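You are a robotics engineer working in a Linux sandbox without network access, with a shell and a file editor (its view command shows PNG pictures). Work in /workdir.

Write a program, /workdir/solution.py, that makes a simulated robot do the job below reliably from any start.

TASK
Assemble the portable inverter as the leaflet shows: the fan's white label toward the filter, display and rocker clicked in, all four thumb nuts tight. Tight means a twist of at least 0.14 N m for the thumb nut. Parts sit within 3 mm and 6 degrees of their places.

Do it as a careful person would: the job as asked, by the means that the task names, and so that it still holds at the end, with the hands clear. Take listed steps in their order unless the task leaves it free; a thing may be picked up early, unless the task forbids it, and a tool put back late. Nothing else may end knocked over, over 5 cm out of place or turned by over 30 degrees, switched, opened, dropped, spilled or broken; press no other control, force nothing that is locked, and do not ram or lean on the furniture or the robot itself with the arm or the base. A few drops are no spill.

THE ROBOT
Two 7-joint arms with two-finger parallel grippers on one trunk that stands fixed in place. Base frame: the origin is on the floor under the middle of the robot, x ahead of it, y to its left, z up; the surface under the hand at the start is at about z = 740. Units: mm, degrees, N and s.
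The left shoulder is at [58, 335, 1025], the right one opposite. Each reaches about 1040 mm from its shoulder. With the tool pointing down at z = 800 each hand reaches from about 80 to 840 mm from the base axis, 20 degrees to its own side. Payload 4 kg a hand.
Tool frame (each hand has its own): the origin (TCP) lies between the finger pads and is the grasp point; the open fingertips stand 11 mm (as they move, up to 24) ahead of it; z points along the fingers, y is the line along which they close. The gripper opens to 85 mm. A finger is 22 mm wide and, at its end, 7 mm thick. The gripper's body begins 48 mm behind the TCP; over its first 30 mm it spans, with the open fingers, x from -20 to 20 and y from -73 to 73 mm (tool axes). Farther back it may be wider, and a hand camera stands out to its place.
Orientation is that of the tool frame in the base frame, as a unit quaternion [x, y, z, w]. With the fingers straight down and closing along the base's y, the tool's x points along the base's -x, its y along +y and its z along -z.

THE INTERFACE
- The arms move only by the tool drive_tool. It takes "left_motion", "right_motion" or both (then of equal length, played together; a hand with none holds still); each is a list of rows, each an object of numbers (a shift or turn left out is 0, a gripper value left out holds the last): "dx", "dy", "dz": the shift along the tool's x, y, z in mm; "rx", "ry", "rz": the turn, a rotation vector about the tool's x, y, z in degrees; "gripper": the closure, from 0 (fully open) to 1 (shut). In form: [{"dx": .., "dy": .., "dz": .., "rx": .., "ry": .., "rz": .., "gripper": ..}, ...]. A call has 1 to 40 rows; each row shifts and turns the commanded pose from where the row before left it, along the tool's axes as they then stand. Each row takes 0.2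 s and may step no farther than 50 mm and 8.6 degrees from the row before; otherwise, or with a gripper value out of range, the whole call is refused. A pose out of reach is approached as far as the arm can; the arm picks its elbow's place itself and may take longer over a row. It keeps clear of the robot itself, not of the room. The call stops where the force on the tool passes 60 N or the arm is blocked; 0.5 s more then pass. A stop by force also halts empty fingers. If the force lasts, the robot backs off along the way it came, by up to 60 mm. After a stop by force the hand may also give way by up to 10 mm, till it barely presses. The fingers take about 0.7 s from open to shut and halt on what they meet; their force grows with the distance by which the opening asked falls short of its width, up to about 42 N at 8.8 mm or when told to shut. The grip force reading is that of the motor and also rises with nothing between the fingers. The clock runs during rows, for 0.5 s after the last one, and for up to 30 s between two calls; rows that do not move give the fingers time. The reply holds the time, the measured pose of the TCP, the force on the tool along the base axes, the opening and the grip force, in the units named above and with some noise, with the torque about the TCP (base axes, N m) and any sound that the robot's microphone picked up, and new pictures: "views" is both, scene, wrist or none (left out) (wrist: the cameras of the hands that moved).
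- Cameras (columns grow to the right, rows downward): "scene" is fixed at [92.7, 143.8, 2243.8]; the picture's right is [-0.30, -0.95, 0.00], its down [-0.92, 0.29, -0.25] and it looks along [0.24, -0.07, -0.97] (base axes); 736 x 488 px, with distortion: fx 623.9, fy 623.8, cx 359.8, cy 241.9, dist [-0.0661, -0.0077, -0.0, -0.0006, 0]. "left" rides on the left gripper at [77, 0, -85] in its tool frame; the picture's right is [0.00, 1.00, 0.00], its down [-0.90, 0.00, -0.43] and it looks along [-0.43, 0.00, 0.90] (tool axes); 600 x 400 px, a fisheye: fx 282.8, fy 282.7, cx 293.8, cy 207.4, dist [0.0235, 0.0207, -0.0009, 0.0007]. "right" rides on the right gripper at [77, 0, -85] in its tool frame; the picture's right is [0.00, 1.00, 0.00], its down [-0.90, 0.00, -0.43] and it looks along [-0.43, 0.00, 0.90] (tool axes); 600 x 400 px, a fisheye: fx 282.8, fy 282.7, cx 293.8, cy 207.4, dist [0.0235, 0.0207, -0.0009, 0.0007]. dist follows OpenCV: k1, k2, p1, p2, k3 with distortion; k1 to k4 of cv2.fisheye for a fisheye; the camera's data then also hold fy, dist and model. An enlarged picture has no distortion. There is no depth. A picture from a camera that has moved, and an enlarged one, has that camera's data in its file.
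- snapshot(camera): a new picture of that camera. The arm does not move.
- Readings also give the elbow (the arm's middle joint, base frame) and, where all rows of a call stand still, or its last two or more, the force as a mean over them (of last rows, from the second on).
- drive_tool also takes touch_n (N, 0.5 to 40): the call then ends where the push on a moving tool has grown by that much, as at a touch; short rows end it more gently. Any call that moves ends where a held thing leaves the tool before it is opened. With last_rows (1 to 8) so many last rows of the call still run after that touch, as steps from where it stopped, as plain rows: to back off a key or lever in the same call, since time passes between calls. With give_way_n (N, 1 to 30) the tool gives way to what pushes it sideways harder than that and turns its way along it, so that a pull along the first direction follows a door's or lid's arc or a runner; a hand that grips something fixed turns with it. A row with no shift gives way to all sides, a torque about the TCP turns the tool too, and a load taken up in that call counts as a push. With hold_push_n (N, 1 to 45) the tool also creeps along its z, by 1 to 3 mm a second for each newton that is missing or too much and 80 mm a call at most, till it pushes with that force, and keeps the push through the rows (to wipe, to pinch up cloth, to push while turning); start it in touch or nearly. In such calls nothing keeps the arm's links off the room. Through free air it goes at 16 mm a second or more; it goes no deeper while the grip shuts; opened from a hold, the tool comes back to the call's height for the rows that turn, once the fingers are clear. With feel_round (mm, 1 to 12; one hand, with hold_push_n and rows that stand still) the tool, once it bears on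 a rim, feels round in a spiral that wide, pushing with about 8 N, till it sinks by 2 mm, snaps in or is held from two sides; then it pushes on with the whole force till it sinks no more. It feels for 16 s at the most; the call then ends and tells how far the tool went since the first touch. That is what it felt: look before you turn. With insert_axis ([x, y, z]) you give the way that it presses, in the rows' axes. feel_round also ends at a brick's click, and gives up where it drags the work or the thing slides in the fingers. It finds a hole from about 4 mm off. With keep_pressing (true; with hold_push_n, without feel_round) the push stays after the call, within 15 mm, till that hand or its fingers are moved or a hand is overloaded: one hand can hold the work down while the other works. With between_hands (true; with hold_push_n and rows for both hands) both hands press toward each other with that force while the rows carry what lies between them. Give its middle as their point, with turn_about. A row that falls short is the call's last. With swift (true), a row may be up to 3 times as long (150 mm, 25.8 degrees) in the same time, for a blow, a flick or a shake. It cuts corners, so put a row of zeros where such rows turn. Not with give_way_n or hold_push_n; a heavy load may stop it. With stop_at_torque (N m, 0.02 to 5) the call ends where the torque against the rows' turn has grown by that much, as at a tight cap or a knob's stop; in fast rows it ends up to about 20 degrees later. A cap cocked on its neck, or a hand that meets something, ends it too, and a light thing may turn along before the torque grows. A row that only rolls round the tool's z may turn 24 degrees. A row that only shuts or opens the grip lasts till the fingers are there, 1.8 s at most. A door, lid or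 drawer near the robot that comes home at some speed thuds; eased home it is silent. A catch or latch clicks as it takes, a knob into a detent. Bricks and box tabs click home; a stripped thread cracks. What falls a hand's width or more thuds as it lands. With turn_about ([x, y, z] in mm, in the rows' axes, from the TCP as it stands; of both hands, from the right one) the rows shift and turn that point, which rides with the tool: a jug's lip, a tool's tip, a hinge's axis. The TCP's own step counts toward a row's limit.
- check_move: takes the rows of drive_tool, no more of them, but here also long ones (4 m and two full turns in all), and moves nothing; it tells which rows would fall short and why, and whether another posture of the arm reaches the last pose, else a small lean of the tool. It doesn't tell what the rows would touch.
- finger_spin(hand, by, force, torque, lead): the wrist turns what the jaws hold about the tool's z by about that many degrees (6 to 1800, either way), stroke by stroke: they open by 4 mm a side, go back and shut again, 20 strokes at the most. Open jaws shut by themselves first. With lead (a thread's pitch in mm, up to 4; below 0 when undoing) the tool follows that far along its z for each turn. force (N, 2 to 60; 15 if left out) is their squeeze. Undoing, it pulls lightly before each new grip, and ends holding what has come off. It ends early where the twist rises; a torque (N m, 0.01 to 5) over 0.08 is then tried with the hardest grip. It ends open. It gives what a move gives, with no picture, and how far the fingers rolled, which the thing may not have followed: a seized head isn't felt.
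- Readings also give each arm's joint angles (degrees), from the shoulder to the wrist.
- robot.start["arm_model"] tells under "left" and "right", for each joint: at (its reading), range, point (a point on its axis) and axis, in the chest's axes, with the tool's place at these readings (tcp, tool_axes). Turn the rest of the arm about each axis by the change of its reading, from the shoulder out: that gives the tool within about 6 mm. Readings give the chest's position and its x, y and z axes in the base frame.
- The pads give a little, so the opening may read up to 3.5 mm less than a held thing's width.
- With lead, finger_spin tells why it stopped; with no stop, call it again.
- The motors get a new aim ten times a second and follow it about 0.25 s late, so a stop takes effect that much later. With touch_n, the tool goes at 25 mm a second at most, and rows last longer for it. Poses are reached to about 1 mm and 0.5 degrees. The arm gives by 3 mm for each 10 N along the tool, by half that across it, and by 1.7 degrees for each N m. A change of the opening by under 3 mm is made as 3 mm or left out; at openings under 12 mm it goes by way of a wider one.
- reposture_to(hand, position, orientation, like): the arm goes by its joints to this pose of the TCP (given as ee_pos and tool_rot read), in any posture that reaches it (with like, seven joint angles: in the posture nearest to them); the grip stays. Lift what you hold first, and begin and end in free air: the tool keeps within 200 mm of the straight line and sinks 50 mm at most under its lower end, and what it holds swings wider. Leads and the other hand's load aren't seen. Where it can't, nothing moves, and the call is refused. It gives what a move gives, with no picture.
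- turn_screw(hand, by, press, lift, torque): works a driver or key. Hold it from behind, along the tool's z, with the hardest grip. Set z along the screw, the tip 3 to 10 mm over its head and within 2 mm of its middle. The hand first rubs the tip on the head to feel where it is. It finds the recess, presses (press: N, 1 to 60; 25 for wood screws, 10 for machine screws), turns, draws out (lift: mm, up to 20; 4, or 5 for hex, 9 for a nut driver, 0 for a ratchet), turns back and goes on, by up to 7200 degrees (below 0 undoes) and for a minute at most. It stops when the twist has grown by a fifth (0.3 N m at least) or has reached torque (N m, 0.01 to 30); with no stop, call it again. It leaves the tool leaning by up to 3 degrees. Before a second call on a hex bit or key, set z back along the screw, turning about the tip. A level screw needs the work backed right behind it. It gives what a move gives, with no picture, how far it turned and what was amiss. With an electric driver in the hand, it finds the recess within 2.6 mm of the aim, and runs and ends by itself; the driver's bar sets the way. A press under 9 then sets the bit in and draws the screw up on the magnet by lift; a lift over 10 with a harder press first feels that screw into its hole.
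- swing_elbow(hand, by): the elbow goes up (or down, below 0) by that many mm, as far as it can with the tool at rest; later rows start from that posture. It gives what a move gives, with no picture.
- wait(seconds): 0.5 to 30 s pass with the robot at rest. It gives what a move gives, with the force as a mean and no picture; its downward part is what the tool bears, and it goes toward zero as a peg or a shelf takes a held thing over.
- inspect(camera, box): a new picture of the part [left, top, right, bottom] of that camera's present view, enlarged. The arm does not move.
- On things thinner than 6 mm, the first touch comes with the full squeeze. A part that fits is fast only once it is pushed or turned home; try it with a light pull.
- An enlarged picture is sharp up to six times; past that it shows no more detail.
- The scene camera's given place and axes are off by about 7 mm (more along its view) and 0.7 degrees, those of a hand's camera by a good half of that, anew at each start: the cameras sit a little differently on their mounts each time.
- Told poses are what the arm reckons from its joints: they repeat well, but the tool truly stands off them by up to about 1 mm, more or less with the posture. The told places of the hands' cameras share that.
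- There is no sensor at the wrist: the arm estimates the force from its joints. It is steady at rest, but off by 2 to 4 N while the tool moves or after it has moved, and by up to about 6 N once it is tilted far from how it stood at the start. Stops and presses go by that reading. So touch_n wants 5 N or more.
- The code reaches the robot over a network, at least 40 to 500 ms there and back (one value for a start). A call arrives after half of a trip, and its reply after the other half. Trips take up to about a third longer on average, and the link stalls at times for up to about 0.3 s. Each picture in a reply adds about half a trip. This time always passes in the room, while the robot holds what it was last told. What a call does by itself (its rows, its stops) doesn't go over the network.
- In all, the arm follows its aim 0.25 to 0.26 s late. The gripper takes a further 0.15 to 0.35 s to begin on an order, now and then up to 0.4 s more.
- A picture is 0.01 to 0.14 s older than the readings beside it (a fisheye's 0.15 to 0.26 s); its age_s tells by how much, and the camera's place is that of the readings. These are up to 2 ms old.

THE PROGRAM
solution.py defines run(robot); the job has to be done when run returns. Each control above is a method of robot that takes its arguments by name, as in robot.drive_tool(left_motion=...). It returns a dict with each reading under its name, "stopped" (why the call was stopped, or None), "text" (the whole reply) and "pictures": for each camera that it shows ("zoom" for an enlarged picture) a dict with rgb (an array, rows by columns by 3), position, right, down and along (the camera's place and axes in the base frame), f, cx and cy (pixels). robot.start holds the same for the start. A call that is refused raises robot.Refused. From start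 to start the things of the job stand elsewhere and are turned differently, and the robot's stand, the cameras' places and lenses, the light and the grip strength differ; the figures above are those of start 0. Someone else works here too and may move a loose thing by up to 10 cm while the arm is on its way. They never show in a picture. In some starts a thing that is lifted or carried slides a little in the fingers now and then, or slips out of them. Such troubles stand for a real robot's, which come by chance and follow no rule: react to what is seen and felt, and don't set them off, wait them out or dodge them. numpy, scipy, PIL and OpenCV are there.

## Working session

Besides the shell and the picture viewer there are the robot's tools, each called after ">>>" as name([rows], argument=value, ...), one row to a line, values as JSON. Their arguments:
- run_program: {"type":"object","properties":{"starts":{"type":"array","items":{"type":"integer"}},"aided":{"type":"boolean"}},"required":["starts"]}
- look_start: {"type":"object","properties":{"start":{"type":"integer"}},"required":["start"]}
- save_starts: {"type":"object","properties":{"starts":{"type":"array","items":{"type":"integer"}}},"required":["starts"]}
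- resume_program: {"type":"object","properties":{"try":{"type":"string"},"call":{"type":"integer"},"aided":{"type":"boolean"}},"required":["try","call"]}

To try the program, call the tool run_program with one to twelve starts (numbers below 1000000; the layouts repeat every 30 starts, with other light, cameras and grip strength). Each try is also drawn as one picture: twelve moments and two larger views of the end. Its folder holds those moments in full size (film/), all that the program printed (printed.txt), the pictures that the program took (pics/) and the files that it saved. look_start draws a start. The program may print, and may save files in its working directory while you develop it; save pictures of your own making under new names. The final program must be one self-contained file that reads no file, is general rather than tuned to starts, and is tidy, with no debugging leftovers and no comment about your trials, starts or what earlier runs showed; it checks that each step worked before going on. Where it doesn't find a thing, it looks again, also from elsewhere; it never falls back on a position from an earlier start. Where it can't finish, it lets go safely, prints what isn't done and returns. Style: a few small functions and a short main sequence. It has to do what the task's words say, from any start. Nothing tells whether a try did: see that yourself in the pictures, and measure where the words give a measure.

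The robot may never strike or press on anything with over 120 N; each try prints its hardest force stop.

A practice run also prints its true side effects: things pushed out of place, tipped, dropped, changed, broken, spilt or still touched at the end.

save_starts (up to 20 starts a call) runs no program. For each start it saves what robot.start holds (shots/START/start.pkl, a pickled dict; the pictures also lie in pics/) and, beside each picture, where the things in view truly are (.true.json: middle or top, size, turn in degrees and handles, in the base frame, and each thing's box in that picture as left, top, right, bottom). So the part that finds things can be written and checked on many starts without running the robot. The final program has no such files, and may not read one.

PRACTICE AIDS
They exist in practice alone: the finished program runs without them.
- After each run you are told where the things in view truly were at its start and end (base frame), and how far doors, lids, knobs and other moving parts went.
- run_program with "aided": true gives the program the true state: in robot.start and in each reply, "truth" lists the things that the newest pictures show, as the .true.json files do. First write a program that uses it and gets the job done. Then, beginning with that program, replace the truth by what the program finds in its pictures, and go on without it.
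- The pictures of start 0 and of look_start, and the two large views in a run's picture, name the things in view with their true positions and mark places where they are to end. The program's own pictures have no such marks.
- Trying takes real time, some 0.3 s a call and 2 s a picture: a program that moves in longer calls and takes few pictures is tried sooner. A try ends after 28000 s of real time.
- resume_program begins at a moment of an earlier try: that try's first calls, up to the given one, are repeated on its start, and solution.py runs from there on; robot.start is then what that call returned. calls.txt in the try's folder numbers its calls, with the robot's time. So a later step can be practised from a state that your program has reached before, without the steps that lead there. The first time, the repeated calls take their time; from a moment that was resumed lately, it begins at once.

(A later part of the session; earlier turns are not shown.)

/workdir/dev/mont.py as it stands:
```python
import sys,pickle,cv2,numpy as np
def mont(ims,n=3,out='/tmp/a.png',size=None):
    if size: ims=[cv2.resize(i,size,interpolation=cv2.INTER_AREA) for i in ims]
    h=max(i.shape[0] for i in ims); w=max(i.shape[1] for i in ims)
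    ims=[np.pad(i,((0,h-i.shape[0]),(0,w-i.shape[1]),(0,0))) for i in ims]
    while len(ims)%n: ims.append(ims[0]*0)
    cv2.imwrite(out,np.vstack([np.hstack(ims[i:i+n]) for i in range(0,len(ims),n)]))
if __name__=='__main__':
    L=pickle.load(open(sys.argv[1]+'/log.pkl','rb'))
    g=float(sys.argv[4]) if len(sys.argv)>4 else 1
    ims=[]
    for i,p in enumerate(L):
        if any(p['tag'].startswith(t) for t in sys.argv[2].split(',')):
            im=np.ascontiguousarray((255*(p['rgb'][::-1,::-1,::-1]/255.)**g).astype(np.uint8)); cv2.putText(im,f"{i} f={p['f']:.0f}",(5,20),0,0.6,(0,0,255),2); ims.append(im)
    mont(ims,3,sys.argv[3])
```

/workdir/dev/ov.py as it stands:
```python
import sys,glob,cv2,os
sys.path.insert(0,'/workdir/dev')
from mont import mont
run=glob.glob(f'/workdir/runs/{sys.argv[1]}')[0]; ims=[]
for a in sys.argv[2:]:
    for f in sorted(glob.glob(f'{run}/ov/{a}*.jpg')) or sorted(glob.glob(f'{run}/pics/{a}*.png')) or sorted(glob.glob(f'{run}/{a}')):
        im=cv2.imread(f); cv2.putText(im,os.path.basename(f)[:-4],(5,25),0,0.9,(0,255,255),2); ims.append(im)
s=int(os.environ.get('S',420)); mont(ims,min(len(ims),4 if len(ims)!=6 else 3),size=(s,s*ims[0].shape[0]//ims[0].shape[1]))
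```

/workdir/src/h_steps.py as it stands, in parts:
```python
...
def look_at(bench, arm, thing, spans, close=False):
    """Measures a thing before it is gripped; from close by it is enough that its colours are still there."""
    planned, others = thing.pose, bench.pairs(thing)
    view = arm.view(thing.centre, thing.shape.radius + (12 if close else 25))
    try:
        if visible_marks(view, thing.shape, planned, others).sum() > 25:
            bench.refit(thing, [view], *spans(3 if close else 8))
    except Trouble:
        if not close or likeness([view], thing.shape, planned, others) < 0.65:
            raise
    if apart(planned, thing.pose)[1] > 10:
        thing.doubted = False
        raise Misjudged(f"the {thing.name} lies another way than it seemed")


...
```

>>> run_program(starts=[403,390,393,396,402,407,411,416])

```text
start 403: the program ran to its end; ended at 737 s after 304 calls; force stops 0; side effects: none; picture: runs/046_start403/film.png
truly, at the start (base frame, mm): inverter chassis middle [632.0, 148.0, 786.0], turned -93.0 degrees; board rail middle [502.0, 121.0, 749.0], turned -91.0 degrees; board rail middle [453.0, 109.0, 749.0], turned 96.0 degrees; tested circuit board middle [509.0, 439.0, 764.0], turned -177.0 degrees; case fan middle [535.0, -93.0, 770.0], turned -58.0 degrees; air filter middle [687.0, -155.0, 777.0], turned -66.0 degrees; louvred end plate middle [729.0, -248.0, 755.0], turned -66.0 degrees; outlet end plate middle [666.0, -108.0, 785.0], turned -66.0 degrees; inverter cover middle [723.0, 470.0, 795.0], turned 34.0 degrees; thumb nut middle [653.0, -20.0, 746.0], turned -16.0 degrees; thumb nut middle [497.0, -24.0, 746.0], turned -80.0 degrees; thumb nut middle [737.0, 103.0, 746.0], turned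 -176.0 degrees; thumb nut middle [452.0, -267.0, 746.0], turned 24.0 degrees; display module middle [463.0, -147.0, 749.0], turned 95.0 degrees; power rocker middle [583.0, -309.0, 751.0], turned 64.0 degrees; plate stand middle [687.0, -155.0, 758.0], turned -66.0 degrees
truly, at the end (base frame, mm): inverter chassis middle [600.0, 145.0, 786.0], turned -96.0 degrees; board rail middle [664.0, 146.0, 751.0], turned -96.0 degrees; board rail middle [453.0, 109.0, 749.0], turned 96.0 degrees; tested circuit board middle [509.0, 439.0, 764.0], turned -177.0 degrees; case fan middle [535.0, -93.0, 770.0], turned -58.0 degrees; air filter middle [687.0, -155.0, 777.0], turned -66.0 degrees; louvred end plate middle [729.0, -248.0, 755.0], turned -66.0 degrees; outlet end plate middle [666.0, -108.0, 785.0], turned -66.0 degrees; inverter cover middle [723.0, 470.0, 795.0], turned 34.0 degrees; thumb nut middle [653.0, -20.0, 746.0], turned -16.0 degrees; thumb nut middle [497.0, -24.0, 746.0], turned -80.0 degrees; thumb nut middle [443.0, -21.0, 746.0], turned -53.0 degrees; thumb nut middle [452.0, -267.0, 746.0], turned 24.0 degrees; display module middle [463.0, -147.0, 749.0], turned 95.0 degrees; power rocker middle [583.0, -309.0, 751.0], turned 64.0 degrees; plate stand middle [687.0, -155.0, 758.0], turned -66.0 degrees

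start 390: the program ran to its end; ended at 818 s after 341 calls; force stops 0; side effects: none; picture: runs/046_start390/film.png
truly, at the start (base frame, mm): inverter chassis middle [554.0, 138.0, 786.0], turned 87.0 degrees; board rail middle [412.0, 138.0, 749.0], turned -87.0 degrees; board rail middle [334.0, 100.0, 749.0], turned 89.0 degrees; tested circuit board middle [404.0, 331.0, 764.0], turned -2.0 degrees; case fan middle [435.0, -29.0, 770.0], turned -77.0 degrees; air filter middle [568.0, -98.0, 777.0], turned -84.0 degrees; louvred end plate middle [420.0, -391.0, 750.0], turned -37.0 degrees; outlet end plate middle [562.0, -47.0, 785.0], turned -84.0 degrees; inverter cover middle [532.0, 483.0, 795.0], turned -89.0 degrees; thumb nut middle [470.0, -88.0, 746.0], turned 20.0 degrees; thumb nut middle [425.0, -221.0, 746.0], turned -69.0 degrees; thumb nut middle [355.0, -143.0, 746.0], turned 72.0 degrees; thumb nut middle [645.0, -269.0, 746.0], turned 38.0 degrees; display module middle [488.0, -247.0, 749.0], turned 30.0 degrees; power rocker middle [353.0, -187.0, 751.0], turned -89.0 degrees; plate stand middle [568.0, -98.0, 758.0], turned -84.0 degrees
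truly, at the end (base frame, mm): inverter chassis middle [588.0, 141.0, 786.0], turned 90.0 degrees; board rail middle [549.0, 132.0, 755.0], turned 90.0 degrees; board rail middle [334.0, 100.0, 749.0], turned 89.0 degrees; tested circuit board middle [404.0, 331.0, 764.0], turned -2.0 degrees; case fan middle [435.0, -29.0, 770.0], turned -77.0 degrees; air filter middle [568.0, -98.0, 777.0], turned -84.0 degrees; louvred end plate middle [420.0, -391.0, 750.0], turned -37.0 degrees; outlet end plate middle [562.0, -47.0, 785.0], turned -84.0 degrees; inverter cover middle [532.0, 483.0, 795.0], turned -89.0 degrees; thumb nut middle [470.0, -88.0, 746.0], turned 20.0 degrees; thumb nut middle [425.0, -221.0, 746.0], turned -69.0 degrees; thumb nut middle [355.0, -143.0, 746.0], turned 72.0 degrees; thumb nut middle [645.0, -269.0, 746.0], turned 38.0 degrees; display module middle [488.0, -247.0, 749.0], turned 30.0 degrees; power rocker middle [353.0, -187.0, 751.0], turned -89.0 degrees; plate stand middle [568.0, -98.0, 758.0], turned -84.0 degrees

start 393: the program ran to its end; ended at 1253 s after 582 calls; force stops 0; side effects: none; picture: runs/046_start393/film.png
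truly, at the start (base frame, mm): inverter chassis middle [529.0, -59.0, 786.0], turned -69.0 degrees; board rail middle [376.0, -56.0, 749.0], turned -81.0 degrees; board rail middle [291.0, -14.0, 749.0], turned 97.0 degrees; tested circuit board middle [359.0, 150.0, 764.0], turned 92.0 degrees; case fan middle [364.0, -260.0, 770.0], turned -94.0 degrees; air filter middle [489.0, -314.0, 777.0], turned -79.0 degrees; louvred end plate middle [536.0, -405.0, 755.0], turned -79.0 degrees; outlet end plate middle [479.0, -264.0, 785.0], turned -79.0 degrees; inverter cover middle [546.0, 313.0, 795.0], turned -99.0 degrees; thumb nut middle [477.0, -503.0, 746.0], turned -18.0 degrees; thumb nut middle [709.0, -304.0, 746.0], turned 176.0 degrees; thumb nut middle [277.0, -151.0, 746.0], turned -24.0 degrees; thumb nut middle [371.0, -388.0, 746.0], turned 134.0 degrees; display module middle [333.0, -199.0, 749.0], turned 10.0 degrees; power rocker middle [354.0, -519.0, 751.0], turned -155.0 degrees; plate stand middle [489.0, -314.0, 758.0], turned -79.0 degrees
truly, at the end (base frame, mm): inverter chassis middle [534.0, -79.0, 786.0], turned -64.0 degrees; board rail middle [565.0, -55.0, 755.0], turned -65.0 degrees; board rail middle [472.0, -97.0, 751.0], turned 116.0 degrees; tested circuit board middle [359.0, 150.0, 764.0], turned 92.0 degrees; case fan middle [364.0, -260.0, 770.0], turned -94.0 degrees; air filter middle [489.0, -314.0, 777.0], turned -79.0 degrees; louvred end plate middle [536.0, -405.0, 755.0], turned -79.0 degrees; outlet end plate middle [479.0, -264.0, 785.0], turned -79.0 degrees; inverter cover middle [546.0, 313.0, 795.0], turned -99.0 degrees; thumb nut middle [477.0, -503.0, 746.0], turned -18.0 degrees; thumb nut middle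 [709.0, -304.0, 746.0], turned 176.0 degrees; thumb nut middle [277.0, -151.0, 746.0], turned -24.0 degrees; thumb nut middle [371.0, -388.0, 746.0], turned 134.0 degrees; display module middle [333.0, -199.0, 749.0], turned 10.0 degrees; power rocker middle [354.0, -519.0, 751.0], turned -155.0 degrees; plate stand middle [489.0, -314.0, 758.0], turned -79.0 degrees

start 396: the program ran to its end; ended at 1783 s after 902 calls; force stops 0; side effects: none; picture: runs/046_start396/film.png
truly, at the start (base frame, mm): inverter chassis middle [514.0, 46.0, 786.0], turned -95.0 degrees; board rail middle [412.0, 48.0, 749.0], turned 83.0 degrees; board rail middle [353.0, 40.0, 749.0], turned 80.0 degrees; tested circuit board middle [372.0, 300.0, 764.0], turned -3.0 degrees; case fan middle [447.0, -169.0, 770.0], turned -56.0 degrees; air filter middle [600.0, -205.0, 777.0], turned -99.0 degrees; louvred end plate middle [423.0, -333.0, 744.0], turned -131.0 degrees; outlet end plate middle [607.0, -154.0, 785.0], turned -99.0 degrees; inverter cover middle [643.0, 392.0, 795.0], turned -14.0 degrees; thumb nut middle [320.0, -213.0, 746.0], turned 167.0 degrees; thumb nut middle [335.0, -91.0, 746.0], turned -123.0 degrees; thumb nut middle [389.0, -397.0, 746.0], turned 131.0 degrees; thumb nut middle [394.0, -226.0, 746.0], turned -44.0 degrees; display module middle [577.0, -339.0, 749.0], turned 100.0 degrees; power rocker middle [648.0, 30.0, 751.0], turned -158.0 degrees; plate stand middle [600.0, -205.0, 758.0], turned -99.0 degrees
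truly, at the end (base frame, mm): inverter chassis middle [544.0, 49.0, 786.0], turned -96.0 degrees; board rail middle [584.0, 53.0, 755.0], turned -96.0 degrees; board rail middle [506.0, 61.0, 755.0], turned 84.0 degrees; tested circuit board middle [372.0, 300.0, 764.0], turned -3.0 degrees; case fan middle [533.0, -46.0, 776.0], turned 65.0 degrees; air filter middle [531.0, -63.0, 776.0], turned -96.0 degrees; louvred end plate middle [423.0, -333.0, 744.0], turned -131.0 degrees; outlet end plate middle [607.0, -154.0, 785.0], turned -99.0 degrees; inverter cover middle [643.0, 392.0, 795.0], turned -14.0 degrees; thumb nut middle [320.0, -213.0, 746.0], turned 167.0 degrees; thumb nut middle [335.0, -91.0, 746.0], turned -123.0 degrees; thumb nut middle [389.0, -397.0, 746.0], turned 131.0 degrees; thumb nut middle [394.0, -226.0, 746.0], turned -44.0 degrees; display module middle [577.0, -339.0, 749.0], turned 100.0 degrees; power rocker middle [648.0, 30.0, 751.0], turned -158.0 degrees; plate stand middle [600.0, -205.0, 758.0], turned -99.0 degrees

start 402: the program ran to its end; ended at 783 s after 325 calls; force stops 0; side effects: none; picture: runs/046_start402/film.png
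truly, at the start (base frame, mm): inverter chassis middle [630.0, 20.0, 786.0], turned -83.0 degrees; board rail middle [784.0, 23.0, 749.0], turned -90.0 degrees; board rail middle [449.0, -34.0, 749.0], turned 107.0 degrees; tested circuit board middle [461.0, 307.0, 764.0], turned -11.0 degrees; case fan middle [466.0, -184.0, 770.0], turned -69.0 degrees; air filter middle [705.0, -268.0, 777.0], turned -109.0 degrees; louvred end plate middle [683.0, -447.0, 750.0], turned 33.0 degrees; outlet end plate middle [722.0, -219.0, 785.0], turned -109.0 degrees; inverter cover middle [806.0, 409.0, 795.0], turned 126.0 degrees; thumb nut middle [482.0, -470.0, 746.0], turned 158.0 degrees; thumb nut middle [702.0, -399.0, 746.0], turned -149.0 degrees; thumb nut middle [439.0, -338.0, 746.0], turned -123.0 degrees; thumb nut middle [511.0, -80.0, 746.0], turned -8.0 degrees; display module middle [466.0, -250.0, 749.0], turned 50.0 degrees; power rocker middle [573.0, -352.0, 751.0], turned -97.0 degrees; plate stand middle [705.0, -268.0, 758.0], turned -109.0 degrees
truly, at the end (base frame, mm): inverter chassis middle [600.0, 24.0, 786.0], turned -79.0 degrees; board rail middle [637.0, 39.0, 755.0], turned -79.0 degrees; board rail middle [449.0, -34.0, 749.0], turned 107.0 degrees; tested circuit board middle [461.0, 307.0, 764.0], turned -11.0 degrees; case fan middle [466.0, -184.0, 770.0], turned -69.0 degrees; air filter middle [705.0, -268.0, 777.0], turned -109.0 degrees; louvred end plate middle [683.0, -447.0, 750.0], turned 33.0 degrees; outlet end plate middle [722.0, -219.0, 785.0], turned -109.0 degrees; inverter cover middle [806.0, 409.0, 795.0], turned 126.0 degrees; thumb nut middle [482.0, -470.0, 746.0], turned 158.0 degrees; thumb nut middle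 [702.0, -399.0, 746.0], turned -149.0 degrees; thumb nut middle [439.0, -338.0, 746.0], turned -123.0 degrees; thumb nut middle [511.0, -80.0, 746.0], turned -8.0 degrees; display module middle [466.0, -250.0, 749.0], turned 50.0 degrees; power rocker middle [573.0, -352.0, 751.0], turned -97.0 degrees; plate stand middle [705.0, -268.0, 758.0], turned -109.0 degrees

start 407: the program ran to its end; ended at 3170 s after 1205 calls; force stops 0; side effects: none; picture: runs/046_start407/film.png
truly, at the start (base frame, mm): inverter chassis middle [502.0, 98.0, 786.0], turned 86.0 degrees; board rail middle [339.0, 142.0, 749.0], turned -57.0 degrees; board rail middle [324.0, -39.0, 749.0], turned 105.0 degrees; tested circuit board middle [384.0, 440.0, 764.0], turned 10.0 degrees; case fan middle [426.0, -72.0, 770.0], turned -83.0 degrees; air filter middle [553.0, -164.0, 777.0], turned -82.0 degrees; louvred end plate middle [412.0, -183.0, 744.0], turned -159.0 degrees; outlet end plate middle [547.0, -113.0, 785.0], turned -82.0 degrees; inverter cover middle [529.0, 456.0, 795.0], turned -99.0 degrees; thumb nut middle [371.0, -154.0, 746.0], turned 78.0 degrees; thumb nut middle [372.0, -232.0, 746.0], turned -81.0 degrees; thumb nut middle [401.0, -314.0, 746.0], turned 162.0 degrees; thumb nut middle [598.0, -282.0, 746.0], turned 153.0 degrees; display module middle [326.0, -390.0, 749.0], turned -14.0 degrees; power rocker middle [618.0, 36.0, 751.0], turned 2.0 degrees; plate stand middle [553.0, -164.0, 758.0], turned -82.0 degrees
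truly, at the end (base frame, mm): inverter chassis middle [502.0, 97.0, 786.0], turned 86.0 degrees; board rail middle [463.0, 92.0, 755.0], turned 86.0 degrees; board rail middle [541.0, 86.0, 755.0], turned -94.0 degrees; tested circuit board middle [384.0, 440.0, 764.0], turned 10.0 degrees; case fan middle [509.0, 193.0, 776.0], turned 66.0 degrees; air filter middle [510.0, 210.0, 777.0], turned 86.0 degrees; louvred end plate middle [412.0, -183.0, 744.0], turned -159.0 degrees; outlet end plate middle [547.0, -113.0, 785.0], turned -82.0 degrees; inverter cover middle [529.0, 456.0, 795.0], turned -99.0 degrees; thumb nut middle [371.0, -154.0, 746.0], turned 78.0 degrees; thumb nut middle [372.0, -232.0, 746.0], turned -81.0 degrees; thumb nut middle [401.0, -314.0, 746.0], turned 162.0 degrees; thumb nut middle [598.0, -282.0, 746.0], turned 153.0 degrees; display module middle [326.0, -390.0, 749.0], turned -14.0 degrees; power rocker middle [618.0, 36.0, 751.0], turned 2.0 degrees; plate stand middle [553.0, -164.0, 758.0], turned -82.0 degrees

start 411: the program ran to its end; ended at 715 s after 282 calls; force stops 0; side effects: none; picture: runs/046_start411/film.png
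truly, at the start (base frame, mm): inverter chassis middle [658.0, 13.0, 786.0], turned -119.0 degrees; board rail middle [423.0, 20.0, 749.0], turned -100.0 degrees; board rail middle [492.0, 62.0, 749.0], turned 101.0 degrees; tested circuit board middle [518.0, 333.0, 764.0], turned -168.0 degrees; case fan middle [486.0, -118.0, 770.0], turned -79.0 degrees; air filter middle [705.0, -231.0, 777.0], turned -92.0 degrees; louvred end plate middle [772.0, -281.0, 769.0], turned -130.0 degrees; outlet end plate middle [707.0, -179.0, 785.0], turned -92.0 degrees; inverter cover middle [658.0, 313.0, 795.0], turned -93.0 degrees; thumb nut middle [584.0, -442.0, 746.0], turned -179.0 degrees; thumb nut middle [520.0, -266.0, 746.0], turned 89.0 degrees; thumb nut middle [554.0, -385.0, 746.0], turned -129.0 degrees; thumb nut middle [495.0, -351.0, 746.0], turned -83.0 degrees; display module middle [577.0, -221.0, 749.0], turned 110.0 degrees; power rocker middle [498.0, -485.0, 751.0], turned 69.0 degrees; plate stand middle [705.0, -231.0, 758.0], turned -92.0 degrees
truly, at the end (base frame, mm): inverter chassis middle [642.0, 28.0, 786.0], turned -107.0 degrees; board rail middle [423.0, 20.0, 749.0], turned -100.0 degrees; board rail middle [706.0, 17.0, 751.0], turned -107.0 degrees; tested circuit board middle [518.0, 333.0, 764.0], turned -168.0 degrees; case fan middle [486.0, -118.0, 770.0], turned -79.0 degrees; air filter middle [705.0, -231.0, 777.0], turned -92.0 degrees; louvred end plate middle [772.0, -281.0, 769.0], turned -130.0 degrees; outlet end plate middle [707.0, -179.0, 785.0], turned -92.0 degrees; inverter cover middle [658.0, 313.0, 795.0], turned -93.0 degrees; thumb nut middle [584.0, -442.0, 746.0], turned -179.0 degrees; thumb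 nut middle [520.0, -266.0, 746.0], turned 89.0 degrees; thumb nut middle [554.0, -385.0, 746.0], turned -129.0 degrees; thumb nut middle [495.0, -351.0, 746.0], turned -83.0 degrees; display module middle [577.0, -221.0, 749.0], turned 110.0 degrees; power rocker middle [498.0, -485.0, 751.0], turned 69.0 degrees; plate stand middle [705.0, -231.0, 758.0], turned -92.0 degrees

start 416: the program ran to its end; ended at 724 s after 286 calls; force stops 0; side effects: none; picture: runs/046_start416/film.png
truly, at the start (base frame, mm): inverter chassis middle [653.0, 146.0, 786.0], turned -99.0 degrees; board rail middle [767.0, 65.0, 749.0], turned 84.0 degrees; board rail middle [482.0, 201.0, 749.0], turned -150.0 degrees; tested circuit board middle [513.0, 429.0, 764.0], turned -33.0 degrees; case fan middle [610.0, -47.0, 770.0], turned -90.0 degrees; air filter middle [661.0, -197.0, 777.0], turned -111.0 degrees; louvred end plate middle [618.0, -281.0, 747.0], turned -90.0 degrees; outlet end plate middle [679.0, -149.0, 785.0], turned -111.0 degrees; inverter cover middle [694.0, 439.0, 795.0], turned -83.0 degrees; thumb nut middle [544.0, -79.0, 746.0], turned 61.0 degrees; thumb nut middle [471.0, -28.0, 746.0], turned -156.0 degrees; thumb nut middle [632.0, -375.0, 746.0], turned 97.0 degrees; thumb nut middle [541.0, -244.0, 746.0], turned -38.0 degrees; display module middle [525.0, -405.0, 749.0], turned -125.0 degrees; power rocker middle [531.0, 43.0, 751.0], turned 1.0 degrees; plate stand middle [661.0, -197.0, 758.0], turned -111.0 degrees
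truly, at the end (base frame, mm): inverter chassis middle [653.0, 146.0, 786.0], turned -99.0 degrees; board rail middle [720.0, 145.0, 751.0], turned -99.0 degrees; board rail middle [482.0, 201.0, 749.0], turned -150.0 degrees; tested circuit board middle [513.0, 429.0, 764.0], turned -33.0 degrees; case fan middle [610.0, -47.0, 770.0], turned -90.0 degrees; air filter middle [661.0, -197.0, 777.0], turned -111.0 degrees; louvred end plate middle [618.0, -281.0, 747.0], turned -90.0 degrees; outlet end plate middle [679.0, -149.0, 785.0], turned -111.0 degrees; inverter cover middle [694.0, 439.0, 795.0], turned -83.0 degrees; thumb nut middle [544.0, -79.0, 746.0], turned 61.0 degrees; thumb nut middle [471.0, -28.0, 746.0], turned -156.0 degrees; thumb nut middle [632.0, -375.0, 746.0], turned 97.0 degrees; thumb nut middle [541.0, -244.0, 746.0], turned -38.0 degrees; display module middle [525.0, -405.0, 749.0], turned -125.0 degrees; power rocker middle [531.0, 43.0, 751.0], turned 1.0 degrees; plate stand middle [661.0, -197.0, 758.0], turned -111.0 degrees
```

```bash
cd /workdir; for r in runs/046*; do echo "## $r"; grep "^DROP\|^HUNTED\|^Trouble\|^TAKE\|Error\|^== END\|^ERROR" $r/log.txt | grep -v "let fall" | sed 's/array//g; s/ grip=.*//; s/  */ /g; s/Trouble: /!/' | cut -c1-90 | tr '\n' '|' | cut -c1-2600; echo; grep MEM $r/log.txt | tail -1; done
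```

```text
## runs/046_start390
TAKE rail left w=16.2 tilt=0 cost=0.0 lean=0|DROP rail 23 [514.56 132.93 777.24]|HUNTED rail (([490., 134., 751.]), ([-0. , -0.92, -0.4 ]))|!no hand gets at the rail|HUNTED rail (([490., 134., 748.]), ([ 0., -1., 0.]))|TAKE rail right w=17.75 tilt=15 cost=4.1 lean=0|TAKE rail left w=17.75 tilt=9 cost=3.6 lean=0|!the fingers did not close on the rail|HUNTED rail (([432., 77., 748.]), ([-0. , -1. , 0.02]))|TAKE rail right w=17.75 tilt=1 cost=3.1 lean=0|!the rail slipped from the fingers|HUNTED rail (([432., 75., 748.]), ([ 0. , -1. , 0.02]))|TAKE rail right w=17.75 tilt=1 cost=3.1 lean=0|DROP rail 52 [549.2 133. 805.75]|== END call=340 t=818.1 real=823 cpu=158|

MEM survey (311, 450) 155
## runs/046_start393
HUNTED louvre (([ 536., -405., 756.]), ([ 0.99, -0.02, 0.11]))|TAKE rail right w=16.2 tilt=0 cost=0.0 lean=0|DROP rail 124 [553.06 -53.23 879.03]|HUNTED rail (([552., -54., 762.]), ([ 0.09, -0.01, 1. ]))|TAKE rail right w=16.2 tilt=5 cost=0.2 lean=0|DROP rail 115 [583.68 -42.18 870.1 ]|HUNTED rail (([606., -31., 748.]), ([ 0., -1., 0.]))|TAKE rail right w=17.75 tilt=15 cost=3.7 lean=0|DROP rail 49 [562.32 -37.45 803.86]|HUNTED rail (([593., -23., 749.]), ([ 0. , 0.18, -0.98]))|TAKE rail left w=16.2 tilt=32 cost=7.6 lean=0|ERROR rail -1.79 -2.00|TAKE rail right w=16.2 tilt=0 cost=0.4 lean=0|DROP rail 58 [489.55 -64.79 813.07]|HUNTED rail (([490., -65., 755.]), ([-0. , 0.02, 1. ]))|TAKE rail right w=16.2 tilt=1 cost=3.1 lean=0|DROP rail 109 [473.07 -69.42 863.78]|HUNTED rail (([456., -82., 749.]), ([-0. , 0.14, -0.99]))|TAKE rail right w=16.2 tilt=31 cost=6.1 lean=0|!the chassis is not where it should be|HUNTED chassis (([534., -79., 786.]), ([0., 0., 1.]))|DROP rail 77 [494.51 -88.11 830.45]|HUNTED rail (([472., -97., 751.]), ([-0. , -0.9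 , -0.44]))|!no hand gets at the rail|== END call=580 t=1252.7 real=1242 cpu=267|

MEM survey (338, 509) 266
## runs/046_start396
HUNTED louvre (([ 423., -333., 744.]), ([-0.95, -0.01, 0.31]))|TAKE rail left w=16.2 tilt=0 cost=0.0 lean=0|DROP rail 90 [553.6 50.64 843.7 ]|HUNTED rail (([577., 47., 752.]), ([ 0. , -0.87, -0.48]))|!no hand gets at the rail|HUNTED rail (([575., 47., 748.]), ([ 0., -1., 0.]))|TAKE rail right w=17.75 tilt=0 cost=3.1 lean=0|DROP rail 140 [555.24 53.84 894.68]|HUNTED rail (([570., 62., 749.]), ([0., 0., 1.]))|TAKE rail left w=16.2 tilt=0 cost=2.9 lean=0|DROP rail 85 [522.47 44.07 840.19]|HUNTED rail (([523., 44., 755.]), ([-0. , 0.01, 1. ]))|TAKE rail right w=16.2 tilt=0 cost=2.7 lean=0|ERROR rail -1.71 -1.80|TAKE rail left w=16.2 tilt=0 cost=0.0 lean=0|DROP rail 101 [445.15 54.36 855.84]|HUNTED rail (([418., 58., 751.]), ([-0. , -0.94, -0.33]))|!no hand gets at the rail|HUNTED rail (([419., 58., 748.]), ([ 0., -1., 0.]))|TAKE rail right w=17.75 tilt=0 cost=3.1 lean=0|DROP rail 68 [506.35 61.33 822.96]|HUNTED rail (([506., 61., 755.]), ([0. , 0.02, 1. ]))|TAKE rail left w=16.2 tilt=1 cost=2.7 lean=0|DROP rail 117 [482.45 80.22 871.25]|HUNTED rail (([416., 88., 749.]), ([0., 0., 1.]))|TAKE rail left w=16.2 tilt=0 cost=0.0 lean=0|ERROR rail -1.46 -1.85|TAKE fan right w=20 tilt=0 cost=0.0 lean=0|DROP fan 51 [532.72 -46.96 826.37]|HUNTED fan (([533., -46., 776.]), ([-0., -0., 1.]))|TAKE fan right w=20 tilt=0 cost=0.0 lean=0|ERROR fan -1.91 -2.09|TAKE filter right w=3.8 tilt=0 cost=0.0 lean=0|DROP filter 52 [531.46 -62.3 826.94]|HUNTED filter (([533., -62., 782.]), ([0.01, 0.25, 0.97]))|TAKE filter right w=3.8 tilt=1 cost=4.8 lean=0|ERROR filter 0.11 8.16|ERROR filter -0.51 -1.91|== END call=902 t=1783.2 real=1617 cpu=319|

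MEM survey (287, 450) 313
## runs/046_start402
TAKE rail right w=16.2 tilt=30 cost=9.6 lean=-4|DROP rail 33 [667.56 32.06 788.22]|HUNTED rail (([693., 35., 751.]), ([-0. , -0.92, -0.4 ]))|!no hand gets at the rail|HUNTED rail (([692., 34., 748.]), ([ 0. , -1. , 0.02]))|TAKE rail left w=17.75 tilt=1 cost=0.0 lean=0|!the fingers did not close on the rail|HUNTED rail (([696., 34., 748.]), ([ 0., -1., 0.]))|TAKE rail left w=17.75 tilt=0 cost=3.1 lean=0|DROP rail 117 [620.24 24.77 872.37]|HUNTED rail (([622., 25., 761.]), ([0.08, 0.01, 1. ]))|TAKE rail left w=16.2 tilt=5 cost=0.4 lean=0|DROP rail 92 [636.69 38.18 846.33]|== END call=325 t=783.1 real=806 cpu=169|

MEM survey (284, 447) 167
## runs/046_start403
TAKE rail left w=16.2 tilt=0 cost=0.0 lean=0|DROP rail 64 [670.78 153.44 818.66]|HUNTED rail (([697., 153., 748.]), ([ 0., -1., 0.]))|TAKE nut left w=22 tilt=15 cost=1.0 lean=0|!no hand gets at the rail|HUNTED rail (([697., 153., 748.]), ([ 0., -1., 0.]))|TAKE rail left w=17.75 tilt=15 cost=1.0 lean=0|DROP rail 42 [639.54 148.95 795.14]|HUNTED rail (([664., 146., 751.]), ([ 0. , -0.89, -0.45]))|!no hand gets at the rail|HUNTED rail (([665., 146., 751.]), ([-0. , -0.9 , -0.43]))|!no hand gets at the rail|== END call=304 t=737.3 real=712 cpu=120|

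MEM survey (219, 419) 119
## runs/046_start407
HUNTED louvre (([ 412., -183., 744.]), ([-0.95, -0. , 0.31]))|HUNTED nut None|HUNTED nut None|TAKE rail right w=16.2 tilt=0 cost=1.5 lean=0|DROP rail 107 [503.75 93.41 861.96]|HUNTED rail (([505., 92., 754.]), ([-0. , 0.01, 1. ]))|HUNTED nut None|HUNTED nut None|TAKE rail left w=16.2 tilt=1 cost=3.0 lean=0|DROP rail 86 [462.83 91.93 840.29]|HUNTED rail (([463., 93., 755.]), ([0., 0., 1.]))|TAKE rail left w=16.2 tilt=0 cost=2.7 lean=0|DROP rail 66 [462.78 92.62 820.04]|HUNTED rail (([463., 93., 755.]), ([ 0. , -0.01, 1. ]))|TAKE rail left w=16.2 tilt=0 cost=2.5 lean=0|ERROR rail -1.55 -2.71|TAKE rail left w=16.2 tilt=0 cost=0.0 lean=0|!the rail is not where it should be|HUNTED rail (([371., 42., 749.]), ([0., 0., 1.]))|TAKE rail left w=16.2 tilt=0 cost=0.0 lean=0|DROP rail 107 [531.99 78.83 860.87]|HUNTED rail (([508., 80., 755.]), ([0. , 0.01, 1. ]))|TAKE rail left w=16.2 tilt=1 cost=2.8 lean=0|DROP rail 23 [541.29 87.32 777.25]|HUNTED rail (([540., 87., 755.]), ([-0. , 0.02, 1. ]))|TAKE rail left w=16.2 tilt=1 cost=2.7 lean=0|DROP rail 132 [575.23 99.72 886.5 ]|HUNTED rail (([637., 103., 749.]), ([0., 0., 1.]))|TAKE rail left w=16.2 tilt=0 cost=0.0 lean=0|ERROR rail -1.90 -1.68|TAKE fan left w=20 tilt=15 cost=1.5 lean=0|DROP fan 121 [501.73 180.78 896.83]|HUNTED fan (([609., 191., 770.]), ([0., 0., 1.]))|TAKE fan left w=20 tilt=0 cost=0.0 lean=0|ERROR fan -1.69 -1.98|TAKE filter left w=3.8 tilt=0 cost=2.9 lean=0|DROP filter 129 [507.25 214.37 904.87]|HUNTED filter (([519., 267., 742.]), ([-1., 0., 0.]))|TAKE filter left w=60 tilt=0 cost=5.8 lean=0|ERROR filter -1.87 -1.63|== END call=1203 t=3169.6 real=3055 cpu=965|

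MEM survey (1357, 1494) 960
## runs/046_start411
HUNTED louvre (([ 771., -281., 769.]), ([-0.74, 0.65, 0.17]))|TAKE rail left w=16.2 tilt=0 cost=0.0 lean=0|DROP rail 36 [680.52 24.56 789.47]|HUNTED rail (([681., 24., 754.]), ([0.01, 0.02, 1. ]))|TAKE rail left w=16.2 tilt=1 cost=3.4 lean=0|DROP rail 20 [680.14 25.04 773.91]|HUNTED rail (([705., 17., 751.]), ([ 0. , -0.89, -0.45]))|!no hand gets at the rail|HUNTED rail (([705., 17., 751.]), ([ 0. , -0.89, -0.45]))|!no hand gets at the rail|HUNTED rail (([705., 17., 751.]), ([ 0. , -0.9 , -0.44]))|!no hand gets at the rail|== END call=282 t=714.5 real=782 cpu=176|

MEM survey (309, 456) 175
## runs/046_start416
HUNTED louvre (([ 618., -280., 746.]), ([-0.98, 0. , 0.19]))|TAKE rail left w=16.2 tilt=16 cost=6.9 lean=4|DROP rail 32 [692.86 148.64 785.79]|HUNTED rail (([710., 147., 754.]), ([-0. , -1. , -0.01]))|TAKE rail right w=17.75 tilt=30 cost=6.3 lean=0|DROP rail 31 [693.45 148.04 785.48]|HUNTED rail (([720., 146., 750.]), ([-0. , -0.94, -0.35]))|!no hand gets at the rail|HUNTED rail (([720., 146., 750.]), ([ 0. , -0.94, -0.35]))|!no hand gets at the rail|HUNTED rail (([720., 146., 750.]), ([-0. , -0.94, -0.35]))|!no hand gets at the rail|== END call=286 t=724.1 real=781 cpu=166|

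MEM survey (310, 450) 166
```

```bash
cd /workdir && grep "^MEM" runs/046_start407/log.txt | sed 's/MEM //' | tr '\n' ';' | cut -c1-3000; echo; grep -n "did not close" -B22 runs/046_start390/log.txt | cut -c1-200 | head -40;  grep -n "did not close" -B14 runs/046_start402/log.txt | cut -c1-200 | head -40; ls runs/046_start411/ov | grep hunt
```

```text
best_hint (258, 349) 27;search_fallen (303, 349) 31;hunt (304, 349) 31;best_hint (329, 420) 39;search_fallen (326, 468) 51;best_hint (410, 497) 61;search_fallen (462, 553) 69;best_hint (485, 572) 80;search_fallen (513, 656) 94;best_hint (598, 689) 106;search_fallen (631, 772) 120;hunt (631, 772) 120;identify (631, 772) 121;best_hint (647, 772) 145;search_fallen (714, 816) 156;best_hint (732, 834) 173;search_fallen (774, 912) 185;best_hint (846, 937) 204;search_fallen (882, 1024) 216;best_hint (945, 1037) 237;search_fallen (1021, 1122) 251;hunt (946, 1122) 251;identify (946, 1122) 251;survey (942, 1122) 251;best_hint (943, 1122) 271;search_fallen (943, 1122) 296;best_hint (943, 1122) 308;search_fallen (943, 1122) 332;best_hint (943, 1122) 345;search_fallen (943, 1122) 349;hunt (943, 1122) 349;best_hint (943, 1122) 360;search_fallen (943, 1122) 375;best_hint (943, 1122) 387;search_fallen (962, 1122) 399;best_hint (972, 1122) 413;search_fallen (932, 1122) 426;best_hint (988, 1122) 442;search_fallen (1022, 1157) 456;hunt (1022, 1157) 456;identify (1022, 1157) 456;best_hint (1026, 1157) 481;search_fallen (1045, 1186) 495;best_hint (1113, 1204) 513;search_fallen (1159, 1286) 523;best_hint (1222, 1313) 545;search_fallen (1299, 1400) 556;best_hint (1331, 1417) 579;search_fallen (1357, 1494) 591;hunt (1357, 1494) 591;identify (1357, 1494) 591;survey (1357, 1494) 591;best_hint (1357, 1494) 609;search_fallen (1357, 1494) 618;hunt (1357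, 1494) 618;identify (1357, 1494) 619;survey (1357, 1494) 619;best_hint (1357, 1494) 632;search_fallen (1357, 1494) 641;hunt (1357, 1494) 641;identify (1357, 1494) 641;survey (1357, 1494) 641;best_hint (1357, 1494) 653;search_fallen (1357, 1494) 655;hunt (1357, 1494) 655;identify (1357, 1494) 655;survey (1357, 1494) 655;best_hint (1357, 1494) 672;search_fallen (1357, 1494) 697;best_hint (1357, 1494) 708;search_fallen (1357, 1494) 733;best_hint (1357, 1494) 747;search_fallen (1357, 1494) 765;hunt (1357, 1494) 765;identify (1357, 1494) 766;survey (1357, 1494) 766;best_hint (1357, 1494) 779;search_fallen (1357, 1494) 802;best_hint (1357, 1494) 814;search_fallen (1357, 1494) 838;best_hint (1357, 1494) 853;search_fallen (1357, 1494) 879;best_hint (1357, 1494) 894;search_fallen (1357, 1494) 903;hunt (1357, 1494) 904;identify (1357, 1494) 904;survey (1357, 1494) 904;best_hint (1357, 1494) 915;search_fallen (1357, 1494) 917;hunt (1357, 1494) 917;identify (1357, 1494) 918;survey (1357, 1494) 918;best_hint (1357, 1494) 931;search_fallen (1357, 1494) 945;hunt (1357, 1494) 945;identify (1357, 1494) 945;survey (1357, 1494) 945;best_hint (1357, 1494) 959;search_fallen (1357, 1494) 960;hunt (1357, 1494) 960;identify (1357, 1494) 960;survey (1357, 1494) 960;

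303-  #179 t=437.1 drive_ l 3  p=[497.6, 175.0, 1024.7] F=[3.4, 2.1, -2.3] op=85.3/0.1   
304-  FIT refit rail v[181] s=0.30 c=0.65 n=[173] d=[ 2.77 -7.07 -2.02 -0.   -0.   -0.  ]
305-  FIT refit rail v[181] s=0.69 c=0.84 n=[221] d=[ -5.62  -5.12  -1.49  -1.02   6.05 -13.16]
306-  #182 t=443.6 repost l   p=[413.6, 438.5, 1077.5] F=[1.5, 1.0, -2.3] op=85.3/0.0 [-37   9   4  98 -29  80 -73]  
307-  #183 t=451.3 repost r   p=[468.2, 111.3, 931.4] F=[0.1, -0.2, -0.2] op=17.9/36.8 [ 51  64   1  22   7 111  -4]  
308-  FIT refit rail v[185] s=0.75 c=0.85 n=[70] d=[-3.59  1.17  0.25 -0.45 -0.2   0.17]
309-  #186 t=455.1 drive_ r 8  p=[466.3, 119.2, 816.4] F=[0.4, -1.5, 0.5] op=17.9/36.9   
310-  #187 t=457.6 drive_ r 9 {'touch_n': 8.0} p=[467.0, 119.5, 790.9] F=[0.5, -3.0, 0.7] op=17.9/36.8   
311-  #188 t=458.9 drive_ r 1  p=[467.1, 119.6, 791.2] F=[0.5, -3.1, 0.9] op=26.8/0.1   
312-  #189 t=460.2 drive_ r 3  p=[468.6, 128.6, 817.0] F=[0.7, 0.0, -2.1] op=26.8/0.1   
313-TAKE rail left w=17.75 tilt=9 cost=3.6 lean=0 grip=[-55.96 -19.23   8.9   15.7  119.27 119.27]
314-  #190 t=463.3 drive_ r 4  p=[468.3, 117.8, 908.0] F=[-0.5, -1.2, -0.6] op=26.8/0.1   
315-  #191 t=469.8 repost r   p=[414.0, -154.4, 1078.1] F=[-0.1, -1.8, 1.8] op=26.8/0.0 [  15   -2    5  110  -26   56 -119]  
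316-  #192 t=471.3 drive_ r 1  p=[413.9, -154.3, 1078.0] F=[-0.2, -1.9, 1.9] op=85.3/0.0   
317-  #193 t=475.0 repost l   p=[459.8, 118.7, 899.3] F=[0.2, 1.0, -0.6] op=85.3/0.1 [ 23  24  -1 106  -8  42 -65]  
318-  FIT refit rail v[195] s=0.76 c=0.82 n=[110] d=[-0.06  2.57 -2.05 -4.87 -0.14 -0.59]
319-  #196 t=478.2 drive_ l 1  p=[460.4, 119.0, 898.9] F=[0.7, 1.0, -1.3] op=26.5/0.0   
320-  #197 t=479.9 drive_ l 5  p=[462.4, 118.5, 823.0] F=[2.1, 1.1, -1.4] op=26.5/0.1   
321-  FIT refit rail v[199] s=0.64 c=0.89 n=[109] d=[ 0.04  0.09  0.34  0.77 -0.13  0.1 ]
322-  #200 t=482.4 drive_ l 1  p=[462.6, 118.4, 819.8] F=[2.1, 1.2, -1.0] op=26.5/0.1   
323-  #201 t=484.5 drive_ l 7 {'touch_n': 8.0} p=[463.2, 115.5, 794.7] F=[2.0, 0.4, -0.6] op=26.5/0.1   
324-  #202 t=485.9 drive_ l 1  p=[463.3, 115.5, 794.8] F=[2.1, 0.6, -0.2] op=7.3/0.2   
325:Trouble: the fingers did not close on the rail
298-SURVEY 163 wall -579.0 [('chassis', [600, 23, 786]), ('cover', [806, 408, 794]), ('board', [461, 306, 764]), ('stand', [705, -269, 758]), ('filter', [705, -269, 777]), ('outlet', [721, -220, 785])
299-MEM identify (306, 447) 104
300-MEM survey (306, 447) 104
301-== STEP 0 rail call=163 t=432.4 real=449 cpu=104
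302-TAKE rail left w=17.75 tilt=1 cost=0.0 lean=0 grip=[ -0.   -17.21   8.9    0.   127.28 127.28]
303-  #164 t=437.5 repost r   p=[425.2, -273.1, 1077.9] F=[0.1, -0.6, 0.0] op=85.1/0.1 [-13   0   1 108 -30  66 -96]  
304-  #165 t=440.3 repost l   p=[690.2, 33.5, 890.8] F=[0.0, -1.2, 1.2] op=85.1/0.1 [  26   63    1   29    0   87 -123]  
305-  FIT refit rail v[167] s=0.92 c=1.00 n=[87] d=[-0.78 -2.1  -0.23  0.07  0.03  1.24]
306-  #168 t=443.8 drive_ l 1  p=[690.7, 34.1, 891.9] F=[0.0, -1.2, 1.2] op=26.8/0.1   
307-  #169 t=445.7 drive_ l 6  p=[690.9, 34.1, 795.0] F=[0.4, -1.5, 1.5] op=26.8/0.1   
308-  FIT refit rail v[171] s=0.91 c=1.00 n=[66] d=[ 0.42 -0.59 -0.07  0.35  0.03  0.08]
309-  #172 t=448.4 drive_ l 1  p=[690.4, 33.4, 792.4] F=[0.8, -2.0, 1.9] op=26.8/0.1   
310-  #173 t=450.5 drive_ l 7 {'touch_n': 8.0} p=[691.0, 33.6, 766.5] F=[0.4, -1.5, 1.4] op=26.8/0.0   
311-  #174 t=451.9 drive_ l 1  p=[691.5, 33.2, 770.0] F=[0.7, -2.0, 4.9] op=9.5/23.0   
312:Trouble: the fingers did not close on the rail
047_hunt.jpg
052_hunt.jpg
057_hunt.jpg
125_hunt.jpg
130_hunt.jpg
135_hunt.jpg
191_hunt.jpg
196_hunt.jpg
201_hunt.jpg
229_hunt.jpg
234_hunt.jpg
239_hunt.jpg
269_hunt.jpg
274_hunt.jpg
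279_hunt.jpg
```

```bash
cd /workdir && grep -n "chassis is not where" -B48 runs/046_start393/log.txt | cut -c1-210 | head -60; grep "^SURVEY" runs/046_start393/log.txt | cut -c1-70; S=420 python dev/ov.py 046_start411 191 196 201
```

```text
693-   check rail [456. -82. 749.] 0.73
694-   check rail [456. -82. 749.] 0.49
695-   check rail [456. -82. 749.] 0.49
696-   check rail [456. -82. 749.] 0.73
697-   check rail [459. -81. 751.] 0.52
698-   check rail [455. -83. 749.] 0.52
699-   check rail [457. -82. 750.] 0.46
700-   check rail [455. -83. 749.] 0.52
701-   check rail [456. -82. 749.] 0.73
702-   check rail [456. -82. 749.] 0.73
703-MEM search_fallen (338, 480) 206
704-  #455 t=946.0 repost r   p=[462.7, -299.0, 1097.6] F=[0.1, -0.2, 0.0] op=85.3/0.0 [   7   16    2   78    1   91 -159]  
705-HUNTED rail (array([456., -82., 749.]), array([-0.  ,  0.14, -0.99]))
706-MEM hunt (338, 480) 206
707-SURVEY 455 wall -627.0 [('chassis', [529, -59, 786]), ('cover', [545, 312, 794]), ('board', [358, 149, 764]), ('stand', [490, -315, 758]), ('filter', [489, -316, 777]), ('outlet', [479, -265, 785]), ('louvr
708-MEM identify (338, 480) 206
709-MEM survey (338, 480) 206
710-== STEP 1 rail call=455 t=946.0 real=973 cpu=206
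711-TAKE rail right w=16.2 tilt=31 cost=6.1 lean=0 grip=[-12.01   0.   -16.5    0.   -30.     0.  ]
712-  #456 t=952.1 repost l   p=[378.9, 235.7, 1075.6] F=[0.3, 1.8, -0.1] op=85.3/0.0 [-11  -6  -3 113 -29  66 -98]  
713-  #457 t=962.9 repost r   p=[448.6, -83.2, 902.1] F=[-0.7, -0.4, 2.0] op=85.3/0.1 [52 34  0 97 34 63 40]  
714-  FIT refit rail v[459] s=0.95 c=0.99 n=[140] d=[-0.08 -1.04  0.87  3.45 -0.17 -0.01]
715-  #460 t=965.8 drive_ r 1  p=[448.6, -83.2, 902.1] F=[-0.6, -0.4, 2.0] op=25.5/0.1   
716-  #461 t=967.7 drive_ r 6  p=[450.1, -82.4, 797.1] F=[0.9, 0.0, 2.3] op=25.5/0.1   
717-  FIT refit rail v[463] s=0.94 c=1.00 n=[160] d=[ 0.58  1.06 -1.15 -3.51  0.16  0.05]
718-  #464 t=969.9 drive_ r 1  p=[449.0, -84.1, 795.5] F=[0.2, -0.6, 1.5] op=25.5/0.1   
719-  #465 t=971.9 drive_ r 7 {'touch_n': 8.0} p=[457.6, -95.0, 773.7] F=[0.1, -0.6, 1.9] op=25.5/0.1   
720-  #466 t=973.3 drive_ r 1  p=[457.1, -94.5, 774.1] F=[0.2, -0.6, 1.9] op=16.0/35.9   
721-  #467 t=975.1 drive_ r 5  p=[457.8, -93.9, 809.4] F=[0.1, 0.1, 2.6] op=16.0/35.9   
722-  #468 t=976.7 drive_ r 5  p=[456.7, -94.6, 915.8] F=[-0.2, -0.3, 1.3] op=16.0/36.0   
723-  #469 t=982.4 repost r   p=[421.4, -26.0, 1003.3] F=[1.3, 1.0, -0.1] op=16.0/36.5 [  8  24   0 111 -63  64  99]  
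724-  FIT refit rail v[471] s=0.78 c=0.98 n=[71] d=[-0.3  -0.29  0.16  0.04 -0.2  -0.09]
725-  #472 t=987.0 repost l   p=[476.4, 148.0, 1044.1] F=[2.7, 4.7, 1.8] op=85.3/0.0 [-14  47  -1  94 -65 103 -59]  
726-  #473 t=988.2 drive_ l 3  p=[466.7, 109.4, 1041.6] F=[4.4, 5.0, 1.2] op=85.3/0.0   
727-  FIT refit rail v[475] s=0.76 c=0.97 n=[181] d=[ 0.53  0.07 -1.06  0.    0.    0.  ]
728-  #476 t=991.5 drive_ l 1  p=[466.7, 109.4, 1041.6] F=[4.4, 5.0, 1.1] op=24.8/0.0   
729-  #477 t=992.9 drive_ l 4  p=[451.8, 48.3, 1037.8] F=[2.9, 5.5, 1.3] op=24.8/0.1   
730-  FIT refit rail v[479] s=0.81 c=1.00 n=[151] d=[-0.12  0.16  0.49  0.    0.   -0.  ]
731-  #480 t=995.1 drive_ l 1  p=[451.3, 45.7, 1037.5] F=[3.2, 6.2, 1.1] op=24.8/0.1   
732-  #481 t=997.1 drive_ l 7 {'touch_n': 8.0} p=[445.5, 21.5, 1035.7] F=[2.9, 5.8, 1.2] op=24.8/0.1   
733-  #482 t=998.3 drive_ l 1  p=[445.6, 21.5, 1035.4] F=[3.2, 5.4, 2.1] op=16.0/34.8   
734-  #483 t=999.7 drive_ r 1  p=[421.2, -25.9, 1003.5] F=[1.6, 1.5, 0.1] op=24.8/0.1   
735-  #484 t=1000.9 drive_ r 3  p=[423.6, -48.6, 1020.5] F=[1.8, 1.5, -0.2] op=24.8/0.1   
736-  #485 t=1002.1 drive_ r 3  p=[429.3, -97.0, 1056.0] F=[2.5, 0.6, -0.3] op=24.8/0.1   
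737-  #486 t=1011.6 repost r   p=[378.9, -352.5, 1076.2] F=[1.7, 0.7, 0.1] op=24.8/0.0 [-20  -1  11 109 -28  76 -79]  
738-  #487 t=1013.1 drive_ r 1  p=[379.6, -352.1, 1076.1] F=[1.5, 0.9, 0.8] op=85.3/0.1   
739-  #488 t=1021.4 repost l   p=[477.9, -36.7, 907.9] F=[0.9, 1.1, -0.4] op=16.0/34.6 [ 37  32   1  91 -11  45  39]  
740-  FIT refit chassis v[490] s=0.40 c=0.79 n=[272] d=[13.98  5.9   0.    0.    0.   -0.2 ]
741:Trouble: the chassis is not where it should be
SURVEY 56 wall -627.0 [('chassis', [529, -59, 786]), ('cover', [546, 3
SURVEY 118 wall -627.0 [('chassis', [529, -59, 786]), ('cover', [545, 
SURVEY 185 wall -627.0 [('chassis', [529, -59, 786]), ('cover', [545, 
SURVEY 264 wall -627.0 [('chassis', [528, -59, 786]), ('cover', [545, 
SURVEY 388 wall -627.0 [('chassis', [529, -59, 786]), ('cover', [545, 
SURVEY 455 wall -627.0 [('chassis', [529, -59, 786]), ('cover', [545, 
SURVEY 528 wall -627.0 [('chassis', [534, -79, 786]), ('cover', [545, 
SURVEY 578 wall -627.0 [('chassis', [534, -80, 786]), ('cover', [545, 
```

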